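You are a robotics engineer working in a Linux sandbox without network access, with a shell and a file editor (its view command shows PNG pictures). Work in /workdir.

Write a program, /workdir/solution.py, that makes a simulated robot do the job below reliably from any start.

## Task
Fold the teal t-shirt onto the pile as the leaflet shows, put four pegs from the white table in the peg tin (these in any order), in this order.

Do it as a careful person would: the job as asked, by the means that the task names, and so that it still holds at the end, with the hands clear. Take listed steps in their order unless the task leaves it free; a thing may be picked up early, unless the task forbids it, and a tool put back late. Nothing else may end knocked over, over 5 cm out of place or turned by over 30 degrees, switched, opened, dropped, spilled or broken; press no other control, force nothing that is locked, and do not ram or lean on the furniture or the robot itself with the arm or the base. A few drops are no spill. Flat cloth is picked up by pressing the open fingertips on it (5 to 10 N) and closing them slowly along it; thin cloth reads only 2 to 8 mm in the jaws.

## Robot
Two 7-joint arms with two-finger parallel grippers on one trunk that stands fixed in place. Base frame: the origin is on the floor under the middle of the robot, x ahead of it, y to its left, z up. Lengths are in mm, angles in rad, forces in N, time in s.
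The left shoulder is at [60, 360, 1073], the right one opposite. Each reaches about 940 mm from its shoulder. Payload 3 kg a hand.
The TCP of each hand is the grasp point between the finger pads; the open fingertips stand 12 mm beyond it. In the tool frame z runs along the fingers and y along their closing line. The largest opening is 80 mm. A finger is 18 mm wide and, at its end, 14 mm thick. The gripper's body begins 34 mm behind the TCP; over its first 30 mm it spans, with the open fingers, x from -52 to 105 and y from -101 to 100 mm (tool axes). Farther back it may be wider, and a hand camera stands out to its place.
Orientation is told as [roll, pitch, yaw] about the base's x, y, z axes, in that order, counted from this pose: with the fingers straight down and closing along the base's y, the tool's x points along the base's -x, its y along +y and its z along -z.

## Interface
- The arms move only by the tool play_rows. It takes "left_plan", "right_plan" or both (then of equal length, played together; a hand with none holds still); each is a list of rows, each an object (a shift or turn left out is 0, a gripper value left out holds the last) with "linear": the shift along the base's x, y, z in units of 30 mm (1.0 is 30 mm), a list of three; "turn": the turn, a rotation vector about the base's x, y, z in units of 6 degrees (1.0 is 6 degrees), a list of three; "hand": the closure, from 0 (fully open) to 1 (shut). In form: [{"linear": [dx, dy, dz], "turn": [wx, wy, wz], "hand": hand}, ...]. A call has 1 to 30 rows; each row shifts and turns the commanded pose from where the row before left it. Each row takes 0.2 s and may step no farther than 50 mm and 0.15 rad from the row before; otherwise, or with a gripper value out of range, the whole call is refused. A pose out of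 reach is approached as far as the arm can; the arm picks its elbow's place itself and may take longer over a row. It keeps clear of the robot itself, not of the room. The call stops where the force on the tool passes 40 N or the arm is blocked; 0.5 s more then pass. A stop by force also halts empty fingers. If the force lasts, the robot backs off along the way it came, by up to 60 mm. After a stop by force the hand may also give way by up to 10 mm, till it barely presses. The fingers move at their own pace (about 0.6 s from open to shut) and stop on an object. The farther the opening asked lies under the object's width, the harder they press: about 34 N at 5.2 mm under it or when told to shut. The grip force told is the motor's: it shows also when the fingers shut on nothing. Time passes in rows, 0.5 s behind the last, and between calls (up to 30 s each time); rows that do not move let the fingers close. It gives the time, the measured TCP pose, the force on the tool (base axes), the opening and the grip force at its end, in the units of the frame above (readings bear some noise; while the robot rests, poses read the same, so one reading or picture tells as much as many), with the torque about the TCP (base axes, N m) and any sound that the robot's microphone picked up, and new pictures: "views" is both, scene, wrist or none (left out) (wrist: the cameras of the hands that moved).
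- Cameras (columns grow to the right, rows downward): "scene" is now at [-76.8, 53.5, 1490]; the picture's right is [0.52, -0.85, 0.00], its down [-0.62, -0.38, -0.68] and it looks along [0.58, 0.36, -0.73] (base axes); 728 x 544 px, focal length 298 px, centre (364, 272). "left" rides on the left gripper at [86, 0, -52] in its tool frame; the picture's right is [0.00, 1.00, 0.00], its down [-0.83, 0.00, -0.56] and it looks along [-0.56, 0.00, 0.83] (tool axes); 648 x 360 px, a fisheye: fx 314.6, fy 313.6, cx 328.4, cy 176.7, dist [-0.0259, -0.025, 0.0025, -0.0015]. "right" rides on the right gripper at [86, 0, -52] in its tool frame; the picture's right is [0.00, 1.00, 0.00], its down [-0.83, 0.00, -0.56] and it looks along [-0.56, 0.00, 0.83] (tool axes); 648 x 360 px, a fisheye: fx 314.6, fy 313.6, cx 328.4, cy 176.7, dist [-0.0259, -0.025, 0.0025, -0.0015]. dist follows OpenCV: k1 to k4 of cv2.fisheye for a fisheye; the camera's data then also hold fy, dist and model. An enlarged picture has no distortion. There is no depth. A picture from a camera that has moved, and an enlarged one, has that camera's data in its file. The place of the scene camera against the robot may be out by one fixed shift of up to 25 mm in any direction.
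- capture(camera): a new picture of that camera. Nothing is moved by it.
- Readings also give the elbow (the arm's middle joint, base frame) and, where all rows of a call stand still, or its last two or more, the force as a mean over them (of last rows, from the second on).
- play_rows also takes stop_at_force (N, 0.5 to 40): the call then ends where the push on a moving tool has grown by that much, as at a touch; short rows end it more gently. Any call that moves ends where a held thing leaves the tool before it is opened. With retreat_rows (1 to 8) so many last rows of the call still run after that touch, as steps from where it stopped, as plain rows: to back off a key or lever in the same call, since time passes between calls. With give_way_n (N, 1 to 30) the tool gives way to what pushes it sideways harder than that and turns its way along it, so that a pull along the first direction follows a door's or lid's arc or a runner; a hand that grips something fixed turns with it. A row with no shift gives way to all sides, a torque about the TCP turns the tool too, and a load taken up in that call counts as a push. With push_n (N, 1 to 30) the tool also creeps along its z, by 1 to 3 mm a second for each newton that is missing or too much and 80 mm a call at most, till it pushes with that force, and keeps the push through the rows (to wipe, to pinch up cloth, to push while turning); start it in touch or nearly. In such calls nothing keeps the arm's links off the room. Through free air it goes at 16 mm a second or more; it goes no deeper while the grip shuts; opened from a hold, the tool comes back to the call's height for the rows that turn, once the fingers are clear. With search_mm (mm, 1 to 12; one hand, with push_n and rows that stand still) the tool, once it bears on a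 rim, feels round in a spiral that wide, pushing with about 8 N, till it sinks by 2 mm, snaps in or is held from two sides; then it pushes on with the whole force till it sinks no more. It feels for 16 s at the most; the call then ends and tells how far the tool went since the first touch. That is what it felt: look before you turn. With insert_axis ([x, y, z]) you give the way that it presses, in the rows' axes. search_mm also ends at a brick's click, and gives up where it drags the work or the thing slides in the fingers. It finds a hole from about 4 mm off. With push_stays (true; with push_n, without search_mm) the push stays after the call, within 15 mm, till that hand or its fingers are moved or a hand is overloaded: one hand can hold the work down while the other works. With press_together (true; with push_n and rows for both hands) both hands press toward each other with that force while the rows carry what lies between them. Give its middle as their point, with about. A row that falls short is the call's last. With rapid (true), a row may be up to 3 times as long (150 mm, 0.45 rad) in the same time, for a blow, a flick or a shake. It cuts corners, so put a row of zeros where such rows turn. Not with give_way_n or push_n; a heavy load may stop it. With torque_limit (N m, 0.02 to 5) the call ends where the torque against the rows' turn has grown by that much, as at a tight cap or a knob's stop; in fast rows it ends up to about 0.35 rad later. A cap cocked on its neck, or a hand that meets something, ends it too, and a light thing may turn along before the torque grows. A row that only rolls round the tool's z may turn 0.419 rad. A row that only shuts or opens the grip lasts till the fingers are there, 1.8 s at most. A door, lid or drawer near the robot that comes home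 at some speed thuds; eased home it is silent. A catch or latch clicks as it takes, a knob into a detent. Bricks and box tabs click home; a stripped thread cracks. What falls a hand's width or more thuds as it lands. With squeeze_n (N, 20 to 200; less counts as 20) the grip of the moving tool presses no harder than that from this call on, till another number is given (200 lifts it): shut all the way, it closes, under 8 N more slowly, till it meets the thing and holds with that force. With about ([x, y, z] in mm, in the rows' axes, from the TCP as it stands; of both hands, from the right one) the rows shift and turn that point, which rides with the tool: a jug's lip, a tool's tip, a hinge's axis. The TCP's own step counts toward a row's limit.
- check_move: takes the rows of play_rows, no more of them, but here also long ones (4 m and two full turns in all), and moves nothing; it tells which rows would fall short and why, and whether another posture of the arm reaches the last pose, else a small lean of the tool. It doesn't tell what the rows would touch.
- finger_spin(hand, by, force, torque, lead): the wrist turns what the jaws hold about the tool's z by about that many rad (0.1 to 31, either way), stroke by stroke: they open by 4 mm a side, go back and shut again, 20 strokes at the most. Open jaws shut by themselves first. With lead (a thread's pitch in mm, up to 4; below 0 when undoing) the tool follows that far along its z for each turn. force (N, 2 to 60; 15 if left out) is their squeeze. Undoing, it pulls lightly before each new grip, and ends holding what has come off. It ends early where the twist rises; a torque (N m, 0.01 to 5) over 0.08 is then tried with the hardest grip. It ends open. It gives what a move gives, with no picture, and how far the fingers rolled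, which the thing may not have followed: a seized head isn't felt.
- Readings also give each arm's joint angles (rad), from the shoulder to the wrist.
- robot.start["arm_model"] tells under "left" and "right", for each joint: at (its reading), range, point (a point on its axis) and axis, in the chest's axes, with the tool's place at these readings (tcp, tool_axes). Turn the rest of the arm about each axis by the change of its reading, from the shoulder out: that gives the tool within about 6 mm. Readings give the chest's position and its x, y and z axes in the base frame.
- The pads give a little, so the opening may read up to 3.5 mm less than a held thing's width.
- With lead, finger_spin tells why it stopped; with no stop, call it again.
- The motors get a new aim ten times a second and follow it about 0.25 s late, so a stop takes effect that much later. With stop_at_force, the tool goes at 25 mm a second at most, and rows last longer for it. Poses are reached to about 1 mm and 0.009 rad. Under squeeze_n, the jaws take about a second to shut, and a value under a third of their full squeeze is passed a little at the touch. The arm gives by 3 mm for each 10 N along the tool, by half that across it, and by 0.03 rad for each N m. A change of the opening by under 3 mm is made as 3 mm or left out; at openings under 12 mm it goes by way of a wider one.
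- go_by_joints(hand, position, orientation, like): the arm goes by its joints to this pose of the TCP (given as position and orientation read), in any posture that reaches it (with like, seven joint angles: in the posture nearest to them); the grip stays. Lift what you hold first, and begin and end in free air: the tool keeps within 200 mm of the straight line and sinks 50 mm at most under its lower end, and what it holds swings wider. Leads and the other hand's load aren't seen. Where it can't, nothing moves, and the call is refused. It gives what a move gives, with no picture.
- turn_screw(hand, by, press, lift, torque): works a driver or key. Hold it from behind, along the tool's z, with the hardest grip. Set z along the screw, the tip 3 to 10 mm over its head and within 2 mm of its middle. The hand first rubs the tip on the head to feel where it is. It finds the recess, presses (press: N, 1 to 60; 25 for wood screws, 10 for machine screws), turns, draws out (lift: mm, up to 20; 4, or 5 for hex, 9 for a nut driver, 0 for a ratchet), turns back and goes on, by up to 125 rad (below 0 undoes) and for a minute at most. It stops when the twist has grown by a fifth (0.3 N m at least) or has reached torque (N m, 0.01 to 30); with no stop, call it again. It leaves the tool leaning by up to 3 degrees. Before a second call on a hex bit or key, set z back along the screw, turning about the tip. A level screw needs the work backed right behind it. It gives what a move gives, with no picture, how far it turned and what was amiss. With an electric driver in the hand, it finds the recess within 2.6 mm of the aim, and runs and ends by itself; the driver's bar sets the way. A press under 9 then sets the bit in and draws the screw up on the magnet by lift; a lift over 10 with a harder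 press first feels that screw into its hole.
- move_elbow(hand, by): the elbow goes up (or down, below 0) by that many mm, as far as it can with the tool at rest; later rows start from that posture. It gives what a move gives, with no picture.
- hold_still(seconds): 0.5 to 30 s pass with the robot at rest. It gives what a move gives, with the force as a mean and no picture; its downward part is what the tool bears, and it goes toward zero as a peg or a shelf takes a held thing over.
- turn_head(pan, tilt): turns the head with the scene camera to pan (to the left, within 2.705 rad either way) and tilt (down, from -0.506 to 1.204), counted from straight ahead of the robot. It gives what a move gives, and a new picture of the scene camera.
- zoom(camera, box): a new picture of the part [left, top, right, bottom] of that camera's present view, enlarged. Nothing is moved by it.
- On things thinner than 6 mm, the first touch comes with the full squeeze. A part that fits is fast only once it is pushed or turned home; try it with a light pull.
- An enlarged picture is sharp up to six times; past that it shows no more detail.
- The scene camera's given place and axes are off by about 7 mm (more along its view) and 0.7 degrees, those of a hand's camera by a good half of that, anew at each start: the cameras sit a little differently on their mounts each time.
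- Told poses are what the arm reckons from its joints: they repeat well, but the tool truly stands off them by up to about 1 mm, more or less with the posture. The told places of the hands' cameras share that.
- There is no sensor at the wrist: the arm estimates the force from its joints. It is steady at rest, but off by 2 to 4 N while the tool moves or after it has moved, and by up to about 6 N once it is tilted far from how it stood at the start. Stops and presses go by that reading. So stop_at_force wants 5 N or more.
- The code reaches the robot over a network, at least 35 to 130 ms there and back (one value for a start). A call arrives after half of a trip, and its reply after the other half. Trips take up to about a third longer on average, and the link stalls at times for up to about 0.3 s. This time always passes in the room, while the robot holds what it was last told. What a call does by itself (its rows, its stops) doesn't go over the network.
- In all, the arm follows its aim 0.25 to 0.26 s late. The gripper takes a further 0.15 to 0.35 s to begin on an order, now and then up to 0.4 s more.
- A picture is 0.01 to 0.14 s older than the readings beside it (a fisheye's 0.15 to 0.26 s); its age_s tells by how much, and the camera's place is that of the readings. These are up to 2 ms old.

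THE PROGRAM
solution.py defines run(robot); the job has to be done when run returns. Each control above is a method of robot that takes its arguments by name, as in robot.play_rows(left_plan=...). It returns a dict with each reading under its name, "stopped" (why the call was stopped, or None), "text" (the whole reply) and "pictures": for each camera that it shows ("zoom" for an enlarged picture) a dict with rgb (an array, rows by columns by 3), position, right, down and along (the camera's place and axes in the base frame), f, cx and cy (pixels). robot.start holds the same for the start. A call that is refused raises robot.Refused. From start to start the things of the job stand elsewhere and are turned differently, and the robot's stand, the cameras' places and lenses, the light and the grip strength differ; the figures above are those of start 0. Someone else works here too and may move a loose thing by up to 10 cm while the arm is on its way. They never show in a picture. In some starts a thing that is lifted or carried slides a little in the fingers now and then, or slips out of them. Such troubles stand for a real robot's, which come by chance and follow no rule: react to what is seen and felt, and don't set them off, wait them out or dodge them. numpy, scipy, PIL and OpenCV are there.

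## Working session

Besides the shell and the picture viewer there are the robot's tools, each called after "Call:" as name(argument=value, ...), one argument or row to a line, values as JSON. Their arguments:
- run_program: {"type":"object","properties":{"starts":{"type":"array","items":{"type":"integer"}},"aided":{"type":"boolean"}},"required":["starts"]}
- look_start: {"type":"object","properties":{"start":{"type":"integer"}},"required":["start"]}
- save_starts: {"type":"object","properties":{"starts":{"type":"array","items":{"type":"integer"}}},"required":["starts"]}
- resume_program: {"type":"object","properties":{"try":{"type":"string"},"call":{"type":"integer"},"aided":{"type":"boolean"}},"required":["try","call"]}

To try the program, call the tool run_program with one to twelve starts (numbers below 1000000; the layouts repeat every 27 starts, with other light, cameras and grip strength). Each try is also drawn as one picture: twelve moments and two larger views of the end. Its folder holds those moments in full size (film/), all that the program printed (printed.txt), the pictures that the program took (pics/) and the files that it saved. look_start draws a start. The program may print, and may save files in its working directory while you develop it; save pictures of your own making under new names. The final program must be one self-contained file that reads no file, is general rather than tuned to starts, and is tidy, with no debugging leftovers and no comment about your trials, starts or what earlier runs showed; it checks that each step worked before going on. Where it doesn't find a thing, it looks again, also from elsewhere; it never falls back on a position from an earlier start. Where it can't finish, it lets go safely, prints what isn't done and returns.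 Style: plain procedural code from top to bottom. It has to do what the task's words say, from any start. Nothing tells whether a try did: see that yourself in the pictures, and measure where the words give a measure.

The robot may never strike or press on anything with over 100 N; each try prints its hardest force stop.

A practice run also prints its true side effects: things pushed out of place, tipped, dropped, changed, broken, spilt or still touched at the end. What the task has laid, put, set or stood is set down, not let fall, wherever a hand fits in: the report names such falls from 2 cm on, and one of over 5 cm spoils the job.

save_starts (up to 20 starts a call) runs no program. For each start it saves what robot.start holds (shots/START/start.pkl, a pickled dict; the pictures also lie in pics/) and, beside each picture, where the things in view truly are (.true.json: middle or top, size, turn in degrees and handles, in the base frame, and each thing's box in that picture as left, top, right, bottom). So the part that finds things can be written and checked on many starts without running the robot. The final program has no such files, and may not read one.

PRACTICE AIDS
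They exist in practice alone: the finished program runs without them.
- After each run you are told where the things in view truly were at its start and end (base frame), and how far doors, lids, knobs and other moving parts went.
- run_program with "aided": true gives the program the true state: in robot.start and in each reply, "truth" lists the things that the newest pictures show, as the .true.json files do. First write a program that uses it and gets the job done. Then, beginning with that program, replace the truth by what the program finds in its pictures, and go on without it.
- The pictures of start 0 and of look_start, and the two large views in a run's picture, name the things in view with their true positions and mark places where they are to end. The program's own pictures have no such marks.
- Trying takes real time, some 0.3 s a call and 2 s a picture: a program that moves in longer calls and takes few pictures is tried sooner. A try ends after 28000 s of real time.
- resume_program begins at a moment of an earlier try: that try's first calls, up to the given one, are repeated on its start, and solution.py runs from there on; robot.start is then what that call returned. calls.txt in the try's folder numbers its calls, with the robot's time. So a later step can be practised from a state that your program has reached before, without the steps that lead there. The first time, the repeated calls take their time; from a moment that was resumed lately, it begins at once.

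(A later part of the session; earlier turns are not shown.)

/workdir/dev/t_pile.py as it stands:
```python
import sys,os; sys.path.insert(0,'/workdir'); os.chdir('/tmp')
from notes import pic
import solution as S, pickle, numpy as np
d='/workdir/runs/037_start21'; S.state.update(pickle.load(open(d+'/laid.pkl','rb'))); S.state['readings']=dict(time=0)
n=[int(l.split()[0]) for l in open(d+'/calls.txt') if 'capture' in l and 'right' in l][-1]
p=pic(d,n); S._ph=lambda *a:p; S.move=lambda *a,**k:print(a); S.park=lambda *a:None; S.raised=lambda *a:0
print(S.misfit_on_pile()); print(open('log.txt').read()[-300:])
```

```bash
cd /workdir/dev; sed -n 228,236p ../runs/037_start21/calls.txt; ls ../runs/037_start21/pics | grep right.png | tail -3; sed -i "s/^n=.*/import glob; from view import load; f=sorted(glob.glob(d+'\/pics\/*right.png'))[-1]/; s/p=pic(d,n)/p=dict(load(f),camera='right')/" t_pile.py; python3 t_pile.py
```

```text
228 351.1 s play_rows
229 355.9 s play_rows
230 357.1 s play_rows
231 359.0 s play_rows
232 363.0 s play_rows
233 363.1 s capture
234 363.3 s zoom
235 363.5 s capture
236 363.7 s zoom
218_right.png
231_right.png
318_right.png
({'right': [0, array([ 5.23682719e+02, -4.12116112e+02,  1.03325592e+03,  2.00000000e+00,
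       -1.19926899e+01, -4.18793960e-01,             nan])]},)
({'right': [0, array([ 5.98383668e+02, -2.19391684e+02,  1.03325592e+03,  1.82000000e+02,
        1.19926899e+01,  4.18793960e-01,             nan])]},)
2.270588235294118
[0s 0r] NOTE 14 None
[0s 0r] ONPILE edges [-21.6, 21.4, 1.0, 17.2] bulges [8.6, 2.6, 2.0, 1.8] askew 0.7 fill 87.5
```

Call:
run_program(
  starts=[1,3,4,5,7,10,11,14,16,18,19,21],
  aided=true,
)

```text
start 1: the program ran to its end; ended at 807 s after 486 calls; force stops 0; side effects: none; picture: runs/038_start1/film.png
truly, at the start (base frame, mm): teal t-shirt middle [620.0, 13.0, 763.0], its own corners (two of the hem, then the upper outer ends) [[590.0, 12.0, 750.0], [579.0, -6.0, 741.0], [659.0, -44.0, 741.0], [537.0, 77.0, 741.0]], the middle of its top edge [673.0, 47.0, 742.0], 22% lying open; peg middle [526.0, 206.0, 748.0], turned -7.0 degrees; peg tin inside top [945.0, 468.0, 744.0], turned -127.0 degrees; peg middle [642.0, 486.0, 748.0], turned 3.0 degrees; peg middle [484.0, -655.0, 748.0], turned 176.0 degrees; peg middle [587.0, -147.0, 748.0], turned -152.0 degrees; folded yellow t-shirt middle [645.0, -339.0, 771.0], turned -101.0 degrees; folded red t-shirt middle [641.0, -351.0, 750.0], turned -103.0 degrees
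truly, at the end (base frame, mm): teal t-shirt middle [629.0, -341.0, 796.0], its own corners (two of the hem, then the upper outer ends) [[716.0, -265.0, 788.0], [683.0, -408.0, 783.0], [716.0, -365.0, 786.0], [656.0, -362.0, 790.0]], the middle of its top edge [749.0, -347.0, 783.0], 32% lying open; peg middle [953.0, 485.0, 752.0], turned 7.0 degrees; peg tin inside top [947.0, 468.0, 744.0], turned -127.0 degrees; peg middle [956.0, 452.0, 768.0], turned 6.0 degrees; peg middle [946.0, 448.0, 752.0], turned 9.0 degrees; peg middle [962.0, 487.0, 768.0], turned 7.0 degrees

start 3: the program ran to its end; ended at 584 s after 359 calls; force stops 0; side effects: none; picture: runs/038_start3/film.png
truly, at the start (base frame, mm): teal t-shirt middle [702.0, -48.0, 763.0], its own corners (two of the hem, then the upper outer ends) [[673.0, -45.0, 751.0], [659.0, -62.0, 741.0], [734.0, -110.0, 741.0], [628.0, 26.0, 741.0]], the middle of its top edge [759.0, -21.0, 742.0], 22% lying open; peg middle [538.0, 247.0, 748.0], turned 112.0 degrees; peg tin inside top [855.0, 344.0, 744.0], turned 74.0 degrees; peg middle [496.0, -105.0, 748.0], turned -82.0 degrees; peg middle [599.0, -276.0, 748.0], turned 164.0 degrees; peg middle [641.0, 416.0, 748.0], turned -99.0 degrees; folded yellow t-shirt middle [640.0, -432.0, 771.0], turned -106.0 degrees; folded red t-shirt middle [635.0, -440.0, 750.0], turned -109.0 degrees; leaflet middle [999.0, -143.0, 873.0], turned -88.0 degrees
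truly, at the end (base frame, mm): teal t-shirt middle [615.0, -427.0, 796.0], its own corners (two of the hem, then the upper outer ends) [[669.0, -421.0, 785.0], [669.0, -472.0, 788.0], [694.0, -430.0, 784.0], [646.0, -474.0, 795.0]], the middle of its top edge [746.0, -462.0, 783.0], 31% lying open; peg middle [855.0, 359.0, 752.0], turned -178.0 degrees; peg tin inside top [855.0, 344.0, 744.0], turned 74.0 degrees; peg middle [858.0, 358.0, 768.0], turned -3.0 degrees; peg middle [856.0, 327.0, 752.0], turned 180.0 degrees; peg middle [859.0, 327.0, 768.0], turned 0.0 degrees; folded yellow t-shirt middle [635.0, -429.0, 771.0], turned -105.0 degrees

start 4: the program ran to its end; ended at 539 s after 336 calls; force stops 0; side effects: none; picture: runs/038_start4/film.png
truly, at the start (base frame, mm): teal t-shirt middle [570.0, -30.0, 763.0], its own corners (two of the hem, then the upper outer ends) [[540.0, -24.0, 751.0], [525.0, -39.0, 741.0], [594.0, -95.0, 741.0], [504.0, 52.0, 741.0]], the middle of its top edge [629.0, -10.0, 742.0], 22% lying open; peg middle [548.0, 400.0, 748.0], turned -118.0 degrees; peg tin inside top [717.0, 497.0, 744.0], turned 167.0 degrees; peg middle [441.0, -687.0, 748.0], turned -12.0 degrees; peg middle [453.0, -266.0, 748.0], turned -146.0 degrees; peg middle [504.0, 290.0, 748.0], turned 93.0 degrees; folded yellow t-shirt middle [620.0, -441.0, 771.0], turned -90.0 degrees; folded red t-shirt middle [619.0, -451.0, 750.0], turned -93.0 degrees; peg tin middle [717.0, 497.0, 762.0], turned 167.0 degrees
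truly, at the end (base frame, mm): teal t-shirt middle [608.0, -443.0, 794.0], its own corners (two of the hem, then the upper outer ends) [[666.0, -371.0, 786.0], [673.0, -503.0, 790.0], [690.0, -488.0, 783.0], [672.0, -428.0, 786.0]], the middle of its top edge [726.0, -404.0, 781.0], 33% lying open; peg middle [722.0, 475.0, 752.0], turned -166.0 degrees; peg tin inside top [717.0, 497.0, 744.0], turned 167.0 degrees; peg middle [723.0, 477.0, 768.0], turned 11.0 degrees; peg middle [712.0, 511.0, 752.0], turned -169.0 degrees; peg middle [712.0, 512.0, 768.0], turned -167.0 degrees; folded yellow t-shirt middle [612.0, -437.0, 771.0], turned -82.0 degrees; folded red t-shirt middle [620.0, -436.0, 750.0], turned -81.0 degrees
The shirt is not folded onto the pile: it does not lie true on the pile.

start 5: the program ran to its end; ended at 400 s after 303 calls; force stops 5, the hardest at 40 N; side effects: none; picture: runs/038_start5/film.png
truly, at the start (base frame, mm): teal t-shirt middle [587.0, 81.0, 764.0], its own corners (two of the hem, then the upper outer ends) [[557.0, 79.0, 751.0], [547.0, 61.0, 741.0], [629.0, 25.0, 741.0], [506.0, 142.0, 757.0]], the middle of its top edge [641.0, 117.0, 746.0], 22% lying open; peg middle [693.0, 130.0, 748.0], turned -152.0 degrees; peg tin inside top [870.0, 494.0, 744.0], turned 17.0 degrees; peg middle [555.0, -198.0, 748.0], turned -35.0 degrees; peg middle [495.0, 120.0, 748.0], turned 58.0 degrees; peg middle [449.0, -481.0, 748.0], turned 51.0 degrees; folded yellow t-shirt middle [677.0, -390.0, 771.0], turned -112.0 degrees; folded red t-shirt middle [671.0, -393.0, 750.0], turned -114.0 degrees
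truly, at the end (base frame, mm): teal t-shirt middle [535.0, -199.0, 764.0], its own corners (two of the hem, then the upper outer ends) [[506.0, -156.0, 741.0], [442.0, -167.0, 742.0], [424.0, -268.0, 741.0], [575.0, -140.0, 751.0]], the middle of its top edge [565.0, -214.0, 741.0], 25% lying open; peg middle [869.0, 478.0, 752.0], turned 8.0 degrees; peg tin inside top [870.0, 494.0, 744.0], turned 17.0 degrees; peg middle [870.0, 480.0, 768.0], turned -170.0 degrees; peg middle [866.0, 505.0, 752.0], turned 8.0 degrees; peg middle [568.0, -153.0, 750.0], turned -5.0 degrees
The shirt is not folded onto the pile: it would not lie flat for folding.
The pegs are not all in the tin: 3 were laid in it and 0 are seen on the table.

start 7: the program ran to its end; ended at 586 s after 363 calls; force stops 0; side effects: none; picture: runs/038_start7/film.png
truly, at the start (base frame, mm): teal t-shirt middle [654.0, 48.0, 763.0], its own corners (two of the hem, then the upper outer ends) [[625.0, 46.0, 751.0], [614.0, 27.0, 741.0], [695.0, -8.0, 741.0], [570.0, 109.0, 741.0]], the middle of its top edge [706.0, 84.0, 742.0], 22% lying open; peg middle [539.0, 265.0, 748.0], turned 53.0 degrees; peg tin inside top [826.0, 376.0, 744.0], turned 29.0 degrees; peg middle [510.0, -486.0, 748.0], turned -9.0 degrees; peg middle [642.0, 470.0, 748.0], turned -162.0 degrees; peg middle [450.0, -228.0, 748.0], turned 154.0 degrees; folded yellow t-shirt middle [665.0, -319.0, 771.0], turned -76.0 degrees; folded red t-shirt middle [667.0, -321.0, 750.0], turned -78.0 degrees; leaflet middle [963.0, -13.0, 873.0], turned -82.0 degrees
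truly, at the end (base frame, mm): teal t-shirt middle [641.0, -328.0, 798.0], its own corners (two of the hem, then the upper outer ends) [[694.0, -245.0, 789.0], [734.0, -349.0, 786.0], [636.0, -312.0, 803.0], [667.0, -351.0, 793.0]], the middle of its top edge [749.0, -273.0, 783.0], 29% lying open; peg middle [830.0, 360.0, 768.0], turned 1.0 degrees; peg tin inside top [826.0, 376.0, 744.0], turned 29.0 degrees; peg middle [828.0, 393.0, 768.0], turned -180.0 degrees; peg middle [827.0, 359.0, 752.0], turned -179.0 degrees; peg middle [826.0, 392.0, 752.0], turned -178.0 degrees

start 10: the program ran to its end; ended at 700 s after 442 calls; force stops 0; side effects: none; picture: runs/038_start10/film.png
truly, at the start (base frame, mm): teal t-shirt middle [620.0, 13.0, 763.0], its own corners (two of the hem, then the upper outer ends) [[590.0, 12.0, 750.0], [579.0, -6.0, 741.0], [659.0, -44.0, 741.0], [537.0, 77.0, 741.0]], the middle of its top edge [673.0, 47.0, 742.0], 22% lying open; peg middle [498.0, -87.0, 748.0], turned 31.0 degrees; peg tin inside top [807.0, 218.0, 744.0], turned -4.0 degrees; peg middle [480.0, 295.0, 748.0], turned -29.0 degrees; peg middle [654.0, -150.0, 748.0], turned -174.0 degrees; peg middle [669.0, 159.0, 748.0], turned -167.0 degrees; folded yellow t-shirt middle [728.0, -390.0, 771.0], turned -95.0 degrees; folded red t-shirt middle [726.0, -403.0, 750.0], turned -97.0 degrees; peg tin middle [807.0, 218.0, 762.0], turned -4.0 degrees
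truly, at the end (base frame, mm): teal t-shirt middle [712.0, -405.0, 794.0], its own corners (two of the hem, then the upper outer ends) [[797.0, -350.0, 785.0], [773.0, -459.0, 786.0], [788.0, -440.0, 788.0], [782.0, -417.0, 784.0]], the middle of its top edge [830.0, -405.0, 783.0], 31% lying open; peg middle [810.0, 234.0, 752.0], turned 170.0 degrees; peg tin inside top [807.0, 218.0, 744.0], turned -4.0 degrees; peg middle [803.0, 204.0, 768.0], turned 170.0 degrees; peg middle [806.0, 203.0, 752.0], turned 170.0 degrees; peg middle [809.0, 234.0, 768.0], turned -10.0 degrees
The shirt is not folded onto the pile: it does not lie true on the pile.
The pegs are not all in the tin: 4 were laid in it and 1 are seen on the table.

start 11: the program ran to its end; ended at 613 s after 370 calls; force stops 1, the hardest at 40 N; side effects: none; picture: runs/038_start11/film.png
truly, at the start (base frame, mm): teal t-shirt middle [610.0, -9.0, 763.0], its own corners (two of the hem, then the upper outer ends) [[582.0, -19.0, 751.0], [576.0, -40.0, 741.0], [663.0, -54.0, 741.0], [513.0, 29.0, 741.0]], the middle of its top edge [652.0, 37.0, 742.0], 23% lying open; peg middle [763.0, -168.0, 748.0], turned 105.0 degrees; peg tin inside top [873.0, 356.0, 744.0], turned -145.0 degrees; peg middle [494.0, 436.0, 748.0], turned 81.0 degrees; peg middle [522.0, -263.0, 748.0], turned 162.0 degrees; peg middle [450.0, 269.0, 748.0], turned -116.0 degrees; leaflet middle [975.0, -73.0, 873.0], turned -81.0 degrees; folded yellow t-shirt middle [713.0, -487.0, 771.0], turned -63.0 degrees; peg tin middle [873.0, 356.0, 762.0], turned -145.0 degrees
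truly, at the end (base frame, mm): teal t-shirt middle [700.0, -492.0, 796.0], its own corners (two of the hem, then the upper outer ends) [[711.0, -378.0, 776.0], [771.0, -533.0, 791.0], [728.0, -446.0, 792.0], [761.0, -438.0, 783.0]], the middle of its top edge [813.0, -443.0, 783.0], 32% lying open; peg middle [873.0, 337.0, 768.0], turned -3.0 degrees; peg tin inside top [873.0, 356.0, 744.0], turned -145.0 degrees; peg middle [874.0, 339.0, 752.0], turned 1.0 degrees; peg middle [872.0, 361.0, 752.0], turned -178.0 degrees; peg middle [877.0, 380.0, 752.0], turned 179.0 degrees
The shirt is not folded onto the pile: it does not lie true on the pile.

start 14: the program ran to its end; ended at 467 s after 303 calls; force stops 0; side effects: none; picture: runs/038_start14/film.png
truly, at the start (base frame, mm): teal t-shirt middle [686.0, 42.0, 763.0], its own corners (two of the hem, then the upper outer ends) [[656.0, 38.0, 751.0], [647.0, 19.0, 741.0], [730.0, -12.0, 741.0], [598.0, 98.0, 741.0]], the middle of its top edge [736.0, 80.0, 742.0], 23% lying open; peg middle [483.0, -610.0, 748.0], turned -93.0 degrees; peg tin inside top [880.0, 602.0, 744.0], turned -88.0 degrees; peg middle [561.0, 358.0, 748.0], turned 149.0 degrees; peg middle [585.0, -426.0, 748.0], turned -21.0 degrees; peg middle [634.0, 528.0, 748.0], turned -64.0 degrees; folded yellow t-shirt middle [776.0, -316.0, 771.0], turned -89.0 degrees; folded red t-shirt middle [775.0, -324.0, 750.0], turned -91.0 degrees; leaflet middle [932.0, 94.0, 873.0], turned -92.0 degrees
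truly, at the end (base frame, mm): teal t-shirt middle [650.0, 31.0, 752.0], its own corners (two of the hem, then the upper outer ends) [[740.0, -160.0, 742.0], [492.0, -117.0, 744.0], [620.0, 88.0, 741.0], [609.0, 73.0, 781.0]], the middle of its top edge [771.0, 104.0, 743.0], 47% lying open; peg middle [882.0, 619.0, 752.0], turned -164.0 degrees; peg tin inside top [880.0, 602.0, 744.0], turned -88.0 degrees; peg middle [895.0, 592.0, 752.0], turned 16.0 degrees; peg middle [892.0, 585.0, 768.0], turned -159.0 degrees; peg middle [881.0, 621.0, 768.0], turned -164.0 degrees
The shirt is not folded onto the pile: it would not lie flat for folding.

start 16: the program ran to its end; ended at 532 s after 320 calls; force stops 0; side effects: none; picture: runs/038_start16/film.png
truly, at the start (base frame, mm): teal t-shirt middle [570.0, -31.0, 763.0], its own corners (two of the hem, then the upper outer ends) [[540.0, -27.0, 751.0], [526.0, -42.0, 741.0], [598.0, -94.0, 741.0], [500.0, 47.0, 741.0]], the middle of its top edge [628.0, -7.0, 742.0], 22% lying open; peg middle [638.0, -215.0, 748.0], turned 179.0 degrees; peg middle [536.0, -655.0, 748.0], turned 88.0 degrees; peg middle [592.0, 190.0, 748.0], turned -26.0 degrees; peg middle [583.0, 337.0, 748.0], turned -89.0 degrees; folded yellow t-shirt middle [667.0, -464.0, 771.0], turned -63.0 degrees; folded red t-shirt middle [669.0, -475.0, 750.0], turned -66.0 degrees; leaflet middle [915.0, -17.0, 873.0], turned -89.0 degrees
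truly, at the end (base frame, mm): teal t-shirt middle [658.0, -479.0, 785.0], its own corners (two of the hem, then the upper outer ends) [[707.0, -348.0, 780.0], [763.0, -516.0, 785.0], [749.0, -478.0, 790.0], [663.0, -348.0, 745.0]], the middle of its top edge [756.0, -442.0, 783.0], 36% lying open; peg middle [907.0, 467.0, 752.0], turned 6.0 degrees; peg tin inside top [910.0, 453.0, 744.0], turned 18.0 degrees; peg middle [913.0, 434.0, 768.0], turned -174.0 degrees; peg middle [913.0, 433.0, 752.0], turned 7.0 degrees; peg middle [911.0, 468.0, 768.0], turned 6.0 degrees; folded yellow t-shirt middle [662.0, -474.0, 771.0], turned -63.0 degrees
The shirt is not folded onto the pile: it does not lie true on the pile.

start 18: the program ran to its end; ended at 576 s after 367 calls; force stops 0; side effects: none; picture: runs/038_start18/film.png
truly, at the start (base frame, mm): teal t-shirt middle [667.0, 35.0, 763.0], its own corners (two of the hem, then the upper outer ends) [[637.0, 37.0, 751.0], [624.0, 20.0, 741.0], [700.0, -26.0, 741.0], [590.0, 107.0, 741.0]], the middle of its top edge [723.0, 64.0, 742.0], 22% lying open; peg middle [610.0, 158.0, 748.0], turned 4.0 degrees; peg tin inside top [777.0, 492.0, 744.0], turned -145.0 degrees; peg middle [681.0, -166.0, 748.0], turned -13.0 degrees; peg middle [463.0, 531.0, 748.0], turned -79.0 degrees; peg middle [636.0, -517.0, 748.0], turned -142.0 degrees; folded yellow t-shirt middle [736.0, -319.0, 771.0], turned -95.0 degrees; folded red t-shirt middle [734.0, -332.0, 750.0], turned -98.0 degrees
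truly, at the end (base frame, mm): teal t-shirt middle [728.0, -327.0, 788.0], its own corners (two of the hem, then the upper outer ends) [[781.0, -222.0, 742.0], [762.0, -430.0, 752.0], [802.0, -367.0, 782.0], [819.0, -254.0, 783.0]], the middle of its top edge [854.0, -355.0, 764.0], 37% lying open; peg middle [777.0, 475.0, 768.0], turned 9.0 degrees; peg tin inside top [777.0, 492.0, 744.0], turned -145.0 degrees; peg middle [771.0, 507.0, 752.0], turned -168.0 degrees; peg middle [784.0, 475.0, 752.0], turned 11.0 degrees; peg middle [780.0, 505.0, 768.0], turned 13.0 degrees
The shirt is not folded onto the pile: it does not lie true on the pile.

start 19: the program ran to its end; ended at 583 s after 343 calls; force stops 1, the hardest at 40 N; side effects: none; picture: runs/038_start19/film.png
truly, at the start (base frame, mm): teal t-shirt middle [617.0, 45.0, 763.0], its own corners (two of the hem, then the upper outer ends) [[590.0, 32.0, 751.0], [588.0, 10.0, 741.0], [676.0, 9.0, 741.0], [515.0, 69.0, 741.0]], the middle of its top edge [652.0, 97.0, 742.0], 23% lying open; peg middle [507.0, -423.0, 748.0], turned -50.0 degrees; peg tin inside top [864.0, 603.0, 744.0], turned -126.0 degrees; peg middle [575.0, -510.0, 748.0], turned -128.0 degrees; peg middle [642.0, 319.0, 748.0], turned -103.0 degrees; peg middle [526.0, 577.0, 748.0], turned -66.0 degrees; folded yellow t-shirt middle [750.0, -284.0, 771.0], turned -120.0 degrees; folded red t-shirt middle [743.0, -286.0, 750.0], turned -123.0 degrees
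truly, at the end (base frame, mm): teal t-shirt middle [739.0, -276.0, 791.0], its own corners (two of the hem, then the upper outer ends) [[883.0, -246.0, 765.0], [761.0, -352.0, 789.0], [786.0, -332.0, 795.0], [862.0, -234.0, 773.0]], the middle of its top edge [829.0, -345.0, 783.0], 33% lying open; peg middle [861.0, 618.0, 752.0], turned 17.0 degrees; peg tin inside top [864.0, 603.0, 744.0], turned -126.0 degrees; peg middle [872.0, 578.0, 768.0], turned -164.0 degrees; peg middle [875.0, 575.0, 752.0], turned 17.0 degrees; peg middle [869.0, 622.0, 768.0], turned 18.0 degrees
The shirt is not folded onto the pile: it does not lie true on the pile.

start 21: the program ran to its end; ended at 563 s after 359 calls; force stops 0; side effects: none; picture: runs/038_start21/film.png
truly, at the start (base frame, mm): teal t-shirt middle [635.0, 18.0, 763.0], its own corners (two of the hem, then the upper outer ends) [[605.0, 17.0, 751.0], [594.0, -1.0, 741.0], [674.0, -39.0, 741.0], [552.0, 82.0, 741.0]], the middle of its top edge [688.0, 52.0, 742.0], 22% lying open; peg middle [453.0, -555.0, 748.0], turned 120.0 degrees; peg middle [680.0, -194.0, 748.0], turned 178.0 degrees; peg middle [558.0, 483.0, 748.0], turned 38.0 degrees; peg middle [680.0, 155.0, 748.0], turned 24.0 degrees; folded yellow t-shirt middle [597.0, -376.0, 771.0], turned -97.0 degrees; folded red t-shirt middle [595.0, -390.0, 750.0], turned -100.0 degrees
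truly, at the end (base frame, mm): teal t-shirt middle [598.0, -377.0, 792.0], its own corners (two of the hem, then the upper outer ends) [[658.0, -273.0, 770.0], [639.0, -466.0, 765.0], [695.0, -456.0, 768.0], [671.0, -309.0, 789.0]], the middle of its top edge [714.0, -365.0, 770.0], 36% lying open; peg middle [918.0, 473.0, 768.0], turned 9.0 degrees; peg tin inside top [912.0, 493.0, 744.0], turned -102.0 degrees; peg middle [917.0, 471.0, 752.0], turned -171.0 degrees; peg middle [913.0, 508.0, 768.0], turned 9.0 degrees; peg middle [914.0, 508.0, 752.0], turned 9.0 degrees; folded yellow t-shirt middle [590.0, -374.0, 771.0], turned -88.0 degrees
The shirt is not folded onto the pile: it does not lie true on the pile.
```

Call:
run_program(
  starts=[2,6,8,9,12,13,15,17,22,23,24,25],
  aided=true,
)

```text
start 2: the program ran to its end; ended at 538 s after 339 calls; force stops 0; side effects: none; picture: runs/039_start2/film.png
truly, at the start (base frame, mm): teal t-shirt middle [666.0, -84.0, 763.0], its own corners (two of the hem, then the upper outer ends) [[637.0, -75.0, 751.0], [620.0, -88.0, 741.0], [681.0, -152.0, 741.0], [612.0, 5.0, 741.0]], the middle of its top edge [727.0, -72.0, 742.0], 23% lying open; peg middle [529.0, -646.0, 748.0], turned 30.0 degrees; peg tin inside top [806.0, 178.0, 744.0], turned -22.0 degrees; peg middle [752.0, -691.0, 748.0], turned 36.0 degrees; peg middle [540.0, 223.0, 748.0], turned -169.0 degrees; peg middle [609.0, 521.0, 748.0], turned -126.0 degrees; peg tin middle [806.0, 178.0, 762.0], turned -22.0 degrees; folded yellow t-shirt middle [782.0, -418.0, 771.0], turned -122.0 degrees; folded red t-shirt middle [775.0, -420.0, 750.0], turned -125.0 degrees
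truly, at the end (base frame, mm): teal t-shirt middle [767.0, -440.0, 795.0], its own corners (two of the hem, then the upper outer ends) [[880.0, -390.0, 783.0], [780.0, -525.0, 783.0], [827.0, -541.0, 771.0], [804.0, -464.0, 791.0]], the middle of its top edge [885.0, -463.0, 779.0], 34% lying open; peg middle [810.0, 195.0, 752.0], turned 168.0 degrees; peg tin inside top [806.0, 178.0, 744.0], turned -22.0 degrees; peg middle [806.0, 161.0, 752.0], turned 166.0 degrees; peg middle [805.0, 162.0, 768.0], turned 165.0 degrees; peg middle [809.0, 195.0, 768.0], turned -15.0 degrees
The shirt is not folded onto the pile: it does not lie true on the pile.

start 6: the program ran to its end; ended at 343 s after 239 calls; force stops 0; side effects: none; picture: runs/039_start6/film.png
truly, at the start (base frame, mm): teal t-shirt middle [730.0, -107.0, 763.0], its own corners (two of the hem, then the upper outer ends) [[702.0, -118.0, 751.0], [697.0, -139.0, 741.0], [785.0, -150.0, 741.0], [632.0, -73.0, 741.0]], the middle of its top edge [770.0, -59.0, 742.0], 22% lying open; peg middle [556.0, 301.0, 748.0], turned -26.0 degrees; peg tin inside top [774.0, 179.0, 744.0], turned -20.0 degrees; peg middle [752.0, -311.0, 748.0], turned -145.0 degrees; peg middle [732.0, 445.0, 748.0], turned 172.0 degrees; peg middle [578.0, -267.0, 748.0], turned 132.0 degrees; peg tin middle [774.0, 179.0, 762.0], turned -20.0 degrees
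truly, at the end (base frame, mm): teal t-shirt middle [688.0, -167.0, 749.0], its own corners (two of the hem, then the upper outer ends) [[853.0, -25.0, 744.0], [666.0, -269.0, 770.0], [498.0, -98.0, 741.0], [882.0, -269.0, 744.0]], the middle of its top edge [672.0, -247.0, 742.0], 50% lying open; peg middle [770.0, 164.0, 752.0], turned 168.0 degrees; peg tin inside top [774.0, 179.0, 744.0], turned -20.0 degrees; peg middle [767.0, 163.0, 768.0], turned 168.0 degrees; peg middle [775.0, 200.0, 752.0], turned 163.0 degrees; peg middle [774.0, 182.0, 761.0], turned -11.0 degrees
The shirt is not folded onto the pile: it would not lie flat for folding.

start 8: the program ran to its end; ended at 385 s after 259 calls; force stops 0; side effects: none; picture: runs/039_start8/film.png
truly, at the start (base frame, mm): teal t-shirt middle [664.0, -200.0, 763.0], its own corners (two of the hem, then the upper outer ends) [[634.0, -201.0, 751.0], [623.0, -220.0, 741.0], [704.0, -257.0, 741.0], [581.0, -137.0, 741.0]], the middle of its top edge [717.0, -166.0, 742.0], 22% lying open; peg middle [699.0, 354.0, 748.0], turned 60.0 degrees; peg tin inside top [794.0, 183.0, 744.0], turned -6.0 degrees; peg middle [765.0, -46.0, 748.0], turned 65.0 degrees; peg middle [536.0, -392.0, 748.0], turned -94.0 degrees; peg middle [503.0, -676.0, 748.0], turned -70.0 degrees; peg tin middle [794.0, 183.0, 762.0], turned -6.0 degrees
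truly, at the end (base frame, mm): teal t-shirt middle [577.0, -64.0, 746.0], its own corners (two of the hem, then the upper outer ends) [[662.0, -221.0, 745.0], [574.0, -209.0, 742.0], [417.0, -110.0, 689.0], [768.0, 94.0, 749.0]], the middle of its top edge [506.0, 83.0, 742.0], 67% lying open; peg middle [793.0, 166.0, 752.0], turned 167.0 degrees; peg tin inside top [794.0, 183.0, 744.0], turned -6.0 degrees; peg middle [792.0, 168.0, 768.0], turned 168.0 degrees; peg middle [801.0, 203.0, 752.0], turned 165.0 degrees; peg middle [794.0, 186.0, 752.0], turned -16.0 degrees
The shirt is not folded onto the pile: it would not lie flat for folding.

start 9: the program ran to its end; ended at 722 s after 416 calls; force stops 0; side effects: none; picture: runs/039_start9/film.png
truly, at the start (base frame, mm): teal t-shirt middle [611.0, -169.0, 763.0], its own corners (two of the hem, then the upper outer ends) [[581.0, -172.0, 751.0], [571.0, -192.0, 741.0], [654.0, -223.0, 741.0], [523.0, -112.0, 741.0]], the middle of its top edge [661.0, -131.0, 742.0], 22% lying open; peg middle [547.0, 198.0, 748.0], turned 180.0 degrees; peg tin inside top [517.0, 355.0, 744.0], turned -172.0 degrees; peg middle [595.0, -326.0, 748.0], turned 176.0 degrees; peg middle [485.0, -524.0, 748.0], turned 94.0 degrees; peg middle [526.0, -2.0, 748.0], turned -145.0 degrees; folded yellow t-shirt middle [731.0, -520.0, 771.0], turned -115.0 degrees; folded red t-shirt middle [725.0, -522.0, 750.0], turned -118.0 degrees; peg tin middle [517.0, 355.0, 762.0], turned -172.0 degrees
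truly, at the end (base frame, mm): teal t-shirt middle [722.0, -535.0, 791.0], its own corners (two of the hem, then the upper outer ends) [[791.0, -486.0, 791.0], [760.0, -567.0, 795.0], [735.0, -584.0, 796.0], [847.0, -487.0, 755.0]], the middle of its top edge [827.0, -619.0, 761.0], 36% lying open; peg middle [512.0, 371.0, 752.0], turned 179.0 degrees; peg tin inside top [517.0, 355.0, 744.0], turned -172.0 degrees; peg middle [514.0, 377.0, 768.0], turned -2.0 degrees; peg middle [516.0, 337.0, 768.0], turned 180.0 degrees; peg middle [515.0, 334.0, 752.0], turned 0.0 degrees; peg tin middle [517.0, 355.0, 762.0], turned -172.0 degrees
The shirt is not folded onto the pile: it does not lie true on the pile.

start 12: the program ran to its end; ended at 515 s after 337 calls; force stops 0; side effects: none; picture: runs/039_start12/film.png
truly, at the start (base frame, mm): teal t-shirt middle [779.0, -60.0, 763.0], its own corners (two of the hem, then the upper outer ends) [[750.0, -67.0, 751.0], [742.0, -87.0, 741.0], [828.0, -110.0, 741.0], [687.0, -12.0, 741.0]], the middle of its top edge [826.0, -18.0, 742.0], 22% lying open; peg middle [799.0, -536.0, 748.0], turned 90.0 degrees; peg tin inside top [690.0, 569.0, 744.0], turned -17.0 degrees; peg middle [659.0, -585.0, 748.0], turned 27.0 degrees; peg middle [596.0, 175.0, 748.0], turned -109.0 degrees; peg middle [599.0, -34.0, 748.0], turned 85.0 degrees; folded yellow t-shirt middle [767.0, -345.0, 771.0], turned -117.0 degrees; folded red t-shirt middle [761.0, -347.0, 750.0], turned -119.0 degrees
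truly, at the end (base frame, mm): teal t-shirt middle [758.0, -32.0, 745.0], its own corners (two of the hem, then the upper outer ends) [[570.0, 160.0, 744.0], [526.0, -141.0, 753.0], [828.0, -279.0, 749.0], [847.0, 176.0, 748.0]], the middle of its top edge [805.0, -66.0, 746.0], 78% lying open; peg middle [696.0, 550.0, 752.0], turned 17.0 degrees; peg tin inside top [690.0, 569.0, 744.0], turned -17.0 degrees; peg middle [684.0, 583.0, 752.0], turned -162.0 degrees; peg middle [697.0, 554.0, 768.0], turned 18.0 degrees; peg middle [686.0, 585.0, 768.0], turned 21.0 degrees
The shirt is not folded onto the pile: it would not lie flat for folding.

start 13: the program ran to its end; ended at 491 s after 316 calls; force stops 0; side effects: none; picture: runs/039_start13/film.png
truly, at the start (base frame, mm): teal t-shirt middle [646.0, -5.0, 763.0], its own corners (two of the hem, then the upper outer ends) [[617.0, -12.0, 751.0], [610.0, -33.0, 741.0], [696.0, -52.0, 741.0], [551.0, 39.0, 741.0]], the middle of its top edge [690.0, 40.0, 742.0], 22% lying open; peg middle [473.0, 431.0, 748.0], turned 121.0 degrees; peg middle [568.0, -638.0, 748.0], turned 177.0 degrees; peg middle [515.0, -191.0, 748.0], turned -159.0 degrees; peg middle [685.0, 508.0, 748.0], turned -30.0 degrees; leaflet middle [903.0, -48.0, 873.0], turned -87.0 degrees; folded yellow t-shirt middle [619.0, -372.0, 771.0], turned -82.0 degrees; folded red t-shirt middle [621.0, -375.0, 750.0], turned -85.0 degrees
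truly, at the end (base frame, mm): teal t-shirt middle [610.0, -377.0, 793.0], its own corners (two of the hem, then the upper outer ends) [[657.0, -306.0, 783.0], [674.0, -433.0, 785.0], [691.0, -372.0, 783.0], [683.0, -257.0, 769.0]], the middle of its top edge [738.0, -380.0, 777.0], 34% lying open; peg middle [920.0, 522.0, 752.0], turned 10.0 degrees; peg tin inside top [921.0, 506.0, 744.0], turned -97.0 degrees; peg middle [924.0, 485.0, 752.0], turned 8.0 degrees; peg middle [922.0, 504.0, 752.0], turned -168.0 degrees; peg middle [926.0, 522.0, 768.0], turned 12.0 degrees
The shirt is not folded onto the pile: it does not lie true on the pile.

start 15: the program ran to its end; ended at 456 s after 313 calls; force stops 0; side effects: none; picture: runs/039_start15/film.png
truly, at the start (base frame, mm): teal t-shirt middle [586.0, 115.0, 763.0], its own corners (two of the hem, then the upper outer ends) [[556.0, 114.0, 751.0], [545.0, 95.0, 741.0], [626.0, 58.0, 741.0], [503.0, 178.0, 741.0]], the middle of its top edge [639.0, 149.0, 742.0], 22% lying open; peg middle [508.0, 299.0, 748.0], turned -60.0 degrees; peg tin inside top [543.0, 709.0, 744.0], turned -94.0 degrees; peg middle [714.0, -20.0, 748.0], turned 135.0 degrees; peg middle [622.0, 398.0, 748.0], turned 137.0 degrees; peg middle [499.0, -72.0, 748.0], turned 6.0 degrees; peg tin middle [543.0, 709.0, 762.0], turned -94.0 degrees; folded yellow t-shirt middle [579.0, -279.0, 771.0], turned -113.0 degrees; leaflet middle [987.0, 49.0, 873.0], turned -83.0 degrees; folded red t-shirt middle [573.0, -281.0, 750.0], turned -116.0 degrees
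truly, at the end (base frame, mm): teal t-shirt middle [542.0, -265.0, 797.0], its own corners (two of the hem, then the upper outer ends) [[631.0, -203.0, 789.0], [583.0, -332.0, 790.0], [604.0, -289.0, 796.0], [596.0, -273.0, 793.0]], the middle of its top edge [644.0, -318.0, 783.0], 31% lying open; peg middle [556.0, 696.0, 768.0], turned -144.0 degrees; peg tin inside top [543.0, 709.0, 744.0], turned -93.0 degrees; peg middle [558.0, 693.0, 752.0], turned 36.0 degrees; peg middle [533.0, 721.0, 768.0], turned -144.0 degrees; peg middle [535.0, 719.0, 752.0], turned 36.0 degrees; peg tin middle [543.0, 709.0, 762.0], turned -93.0 degrees
The shirt is not folded onto the pile: it does not lie true on the pile.

start 17: the program ran to its end; ended at 661 s after 416 calls; force stops 0; side effects: none; picture: runs/039_start17/film.png
truly, at the start (base frame, mm): teal t-shirt middle [715.0, -99.0, 763.0], its own corners (two of the hem, then the upper outer ends) [[687.0, -89.0, 751.0], [669.0, -101.0, 741.0], [728.0, -168.0, 741.0], [663.0, -9.0, 741.0]], the middle of its top edge [777.0, -89.0, 742.0], 22% lying open; peg middle [619.0, -360.0, 748.0], turned -179.0 degrees; peg tin inside top [786.0, 402.0, 744.0], turned -89.0 degrees; peg middle [691.0, -286.0, 748.0], turned -102.0 degrees; peg middle [502.0, -26.0, 748.0], turned -93.0 degrees; peg middle [785.0, 173.0, 748.0], turned 162.0 degrees; peg tin middle [786.0, 402.0, 762.0], turned -89.0 degrees
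truly, at the end (base frame, mm): teal t-shirt middle [597.0, 2.0, 743.0], its own corners (two of the hem, then the upper outer ends) [[827.0, 127.0, 746.0], [808.0, -157.0, 744.0], [445.0, -143.0, 741.0], [477.0, 188.0, 741.0]], the middle of its top edge [411.0, 12.0, 733.0], 90% lying open; peg middle [792.0, 386.0, 752.0], turned -176.0 degrees; peg tin inside top [786.0, 402.0, 744.0], turned -89.0 degrees; peg middle [792.0, 386.0, 768.0], turned 2.0 degrees; peg middle [787.0, 419.0, 752.0], turned -175.0 degrees; peg middle [790.0, 420.0, 768.0], turned -176.0 degrees; folded yellow t-shirt middle [637.0, -520.0, 771.0], turned -77.0 degrees; folded red t-shirt middle [639.0, -522.0, 750.0], turned -79.0 degrees
The shirt is not folded onto the pile: it would not lie flat for folding.

start 22: the program ran to its end; ended at 627 s after 391 calls; force stops 0; side effects: none; picture: runs/039_start22/film.png
truly, at the start (base frame, mm): teal t-shirt middle [649.0, 30.0, 763.0], its own corners (two of the hem, then the upper outer ends) [[620.0, 33.0, 751.0], [606.0, 16.0, 741.0], [681.0, -32.0, 741.0], [575.0, 103.0, 741.0]], the middle of its top edge [706.0, 57.0, 742.0], 22% lying open; peg middle [575.0, -222.0, 748.0], turned 38.0 degrees; peg tin inside top [837.0, 603.0, 744.0], turned 131.0 degrees; peg middle [781.0, 287.0, 748.0], turned -39.0 degrees; peg middle [626.0, 201.0, 748.0], turned -60.0 degrees; peg middle [628.0, -95.0, 748.0], turned 161.0 degrees; folded yellow t-shirt middle [673.0, -387.0, 771.0], turned -99.0 degrees; folded red t-shirt middle [670.0, -401.0, 750.0], turned -102.0 degrees
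truly, at the end (base frame, mm): teal t-shirt middle [668.0, -391.0, 794.0], its own corners (two of the hem, then the upper outer ends) [[727.0, -316.0, 789.0], [712.0, -464.0, 790.0], [760.0, -435.0, 784.0], [757.0, -315.0, 788.0]], the middle of its top edge [791.0, -434.0, 781.0], 34% lying open; peg middle [833.0, 614.0, 752.0], turned 24.0 degrees; peg tin inside top [837.0, 603.0, 744.0], turned 131.0 degrees; peg middle [823.0, 641.0, 752.0], turned 27.0 degrees; peg middle [842.0, 586.0, 752.0], turned -162.0 degrees; peg middle [839.0, 586.0, 768.0], turned -161.0 degrees
The shirt is not folded onto the pile: it does not lie true on the pile.

start 23: the program ran to its end; ended at 533 s after 349 calls; force stops 0; side effects: none; picture: runs/039_start23/film.png
truly, at the start (base frame, mm): teal t-shirt middle [710.0, -154.0, 763.0], its own corners (two of the hem, then the upper outer ends) [[681.0, -164.0, 751.0], [675.0, -183.0, 741.0], [762.0, -201.0, 741.0], [614.0, -114.0, 741.0]], the middle of its top edge [753.0, -109.0, 742.0], 22% lying open; peg middle [572.0, -588.0, 748.0], turned 47.0 degrees; peg tin inside top [893.0, 335.0, 744.0], turned -98.0 degrees; peg middle [713.0, -241.0, 748.0], turned -17.0 degrees; peg middle [679.0, 412.0, 748.0], turned 103.0 degrees; peg middle [650.0, 3.0, 748.0], turned -29.0 degrees; peg tin middle [893.0, 335.0, 762.0], turned -98.0 degrees; folded yellow t-shirt middle [753.0, -537.0, 771.0], turned -82.0 degrees; folded red t-shirt middle [755.0, -540.0, 750.0], turned -84.0 degrees
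truly, at the end (base frame, mm): teal t-shirt middle [723.0, -50.0, 754.0], its own corners (two of the hem, then the upper outer ends) [[684.0, -180.0, 742.0], [627.0, 89.0, 757.0], [595.0, 23.0, 743.0], [922.0, -184.0, 749.0]], the middle of its top edge [724.0, -152.0, 742.0], 41% lying open; peg middle [890.0, 358.0, 768.0], turned -2.0 degrees; peg tin inside top [893.0, 335.0, 744.0], turned -98.0 degrees; peg middle [894.0, 315.0, 752.0], turned -180.0 degrees; peg middle [892.0, 354.0, 752.0], turned -1.0 degrees; peg middle [895.0, 318.0, 768.0], turned 180.0 degrees
The shirt is not folded onto the pile: it would not lie flat for folding.

start 24: the program ran to its end; ended at 436 s after 296 calls; force stops 0; side effects: none; picture: runs/039_start24/film.png
truly, at the start (base frame, mm): teal t-shirt middle [652.0, -8.0, 763.0], its own corners (two of the hem, then the upper outer ends) [[622.0, -11.0, 751.0], [612.0, -30.0, 741.0], [695.0, -62.0, 741.0], [564.0, 49.0, 741.0]], the middle of its top edge [702.0, 30.0, 742.0], 22% lying open; peg middle [465.0, 381.0, 748.0], turned -45.0 degrees; peg tin inside top [733.0, 256.0, 744.0], turned -54.0 degrees; peg middle [638.0, -488.0, 748.0], turned 150.0 degrees; peg middle [472.0, -464.0, 748.0], turned -60.0 degrees; peg middle [481.0, 134.0, 748.0], turned -179.0 degrees; folded yellow t-shirt middle [653.0, -265.0, 771.0], turned -81.0 degrees; folded red t-shirt middle [655.0, -267.0, 750.0], turned -83.0 degrees; peg tin middle [733.0, 256.0, 762.0], turned -54.0 degrees
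truly, at the end (base frame, mm): teal t-shirt middle [565.0, 1.0, 750.0], its own corners (two of the hem, then the upper outer ends) [[687.0, 182.0, 767.0], [436.0, 47.0, 741.0], [662.0, -127.0, 760.0], [360.0, 58.0, 742.0]], the middle of its top edge [511.0, -148.0, 742.0], 52% lying open; peg middle [732.0, 237.0, 752.0], turned 172.0 degrees; peg tin inside top [734.0, 256.0, 744.0], turned -54.0 degrees; peg middle [737.0, 271.0, 752.0], turned -8.0 degrees; peg middle [733.0, 237.0, 768.0], turned 172.0 degrees; peg middle [743.0, 268.0, 768.0], turned -9.0 degrees
The shirt is not folded onto the pile: it would not lie flat for folding.

start 25: the program ran to its end; ended at 34 s after 34 calls; force stops 0; side effects: none; picture: runs/039_start25/film.png
truly, at the start (base frame, mm): teal t-shirt middle [541.0, -311.0, 763.0], its own corners (two of the hem, then the upper outer ends) [[512.0, -319.0, 751.0], [504.0, -339.0, 741.0], [590.0, -360.0, 741.0], [447.0, -266.0, 741.0]], the middle of its top edge [586.0, -268.0, 742.0], 22% lying open; peg middle [463.0, -436.0, 748.0], turned 134.0 degrees; peg tin inside top [923.0, 228.0, 744.0], turned 24.0 degrees; peg middle [381.0, -888.0, 748.0], turned -110.0 degrees; peg middle [677.0, 167.0, 748.0], turned -160.0 degrees; peg middle [723.0, -223.0, 748.0], turned 70.0 degrees; folded yellow t-shirt middle [542.0, -676.0, 771.0], turned -92.0 degrees; folded red t-shirt middle [541.0, -686.0, 750.0], turned -95.0 degrees
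truly, at the end (base frame, mm): teal t-shirt middle [541.0, -311.0, 763.0], its own corners (two of the hem, then the upper outer ends) [[512.0, -319.0, 751.0], [504.0, -339.0, 741.0], [590.0, -360.0, 741.0], [447.0, -266.0, 741.0]], the middle of its top edge [586.0, -268.0, 742.0], 22% lying open; peg middle [463.0, -436.0, 748.0], turned 134.0 degrees; peg tin inside top [923.0, 228.0, 744.0], turned 24.0 degrees; peg middle [381.0, -888.0, 748.0], turned -110.0 degrees; peg middle [677.0, 167.0, 748.0], turned -160.0 degrees; peg middle [723.0, -223.0, 748.0], turned 70.0 degrees; folded yellow t-shirt middle [542.0, -676.0, 771.0], turned -92.0 degrees; folded red t-shirt middle [541.0, -686.0, 750.0], turned -95.0 degrees
Neither the shirt nor the pegs are done: the pile is not in view.
```

```bash
cd /workdir; ls -ld --time-style=full-iso runs/03[89]* | awk '{print $7,$9}'
```

```text
19:59:02.478320178 runs/038_start1
19:56:05.506312714 runs/038_start10
19:54:37.774309013 runs/038_start11
19:53:09.378305285 runs/038_start14
19:52:47.062304344 runs/038_start16
19:54:15.948710850 runs/038_start18
19:53:21.238305785 runs/038_start19
19:51:09.154300214 runs/038_start21
19:53:57.822307328 runs/038_start3
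19:51:36.578301371 runs/038_start4
19:39:45.726271388 runs/038_start5
19:55:10.974310414 runs/038_start7
20:27:03.558391083 runs/039_start12
20:25:25.418386944 runs/039_start13
20:23:23.478381801 runs/039_start15
20:33:06.490406391 runs/039_start17
20:26:21.234389298 runs/039_start2
20:30:07.602398846 runs/039_start22
20:27:59.082393425 runs/039_start23
20:24:15.718384004 runs/039_start24
20:02:03.790327826 runs/039_start25
20:16:09.374363491 runs/039_start6
20:16:01.106363142 runs/039_start8
20:31:52.294403262 runs/039_start9
```

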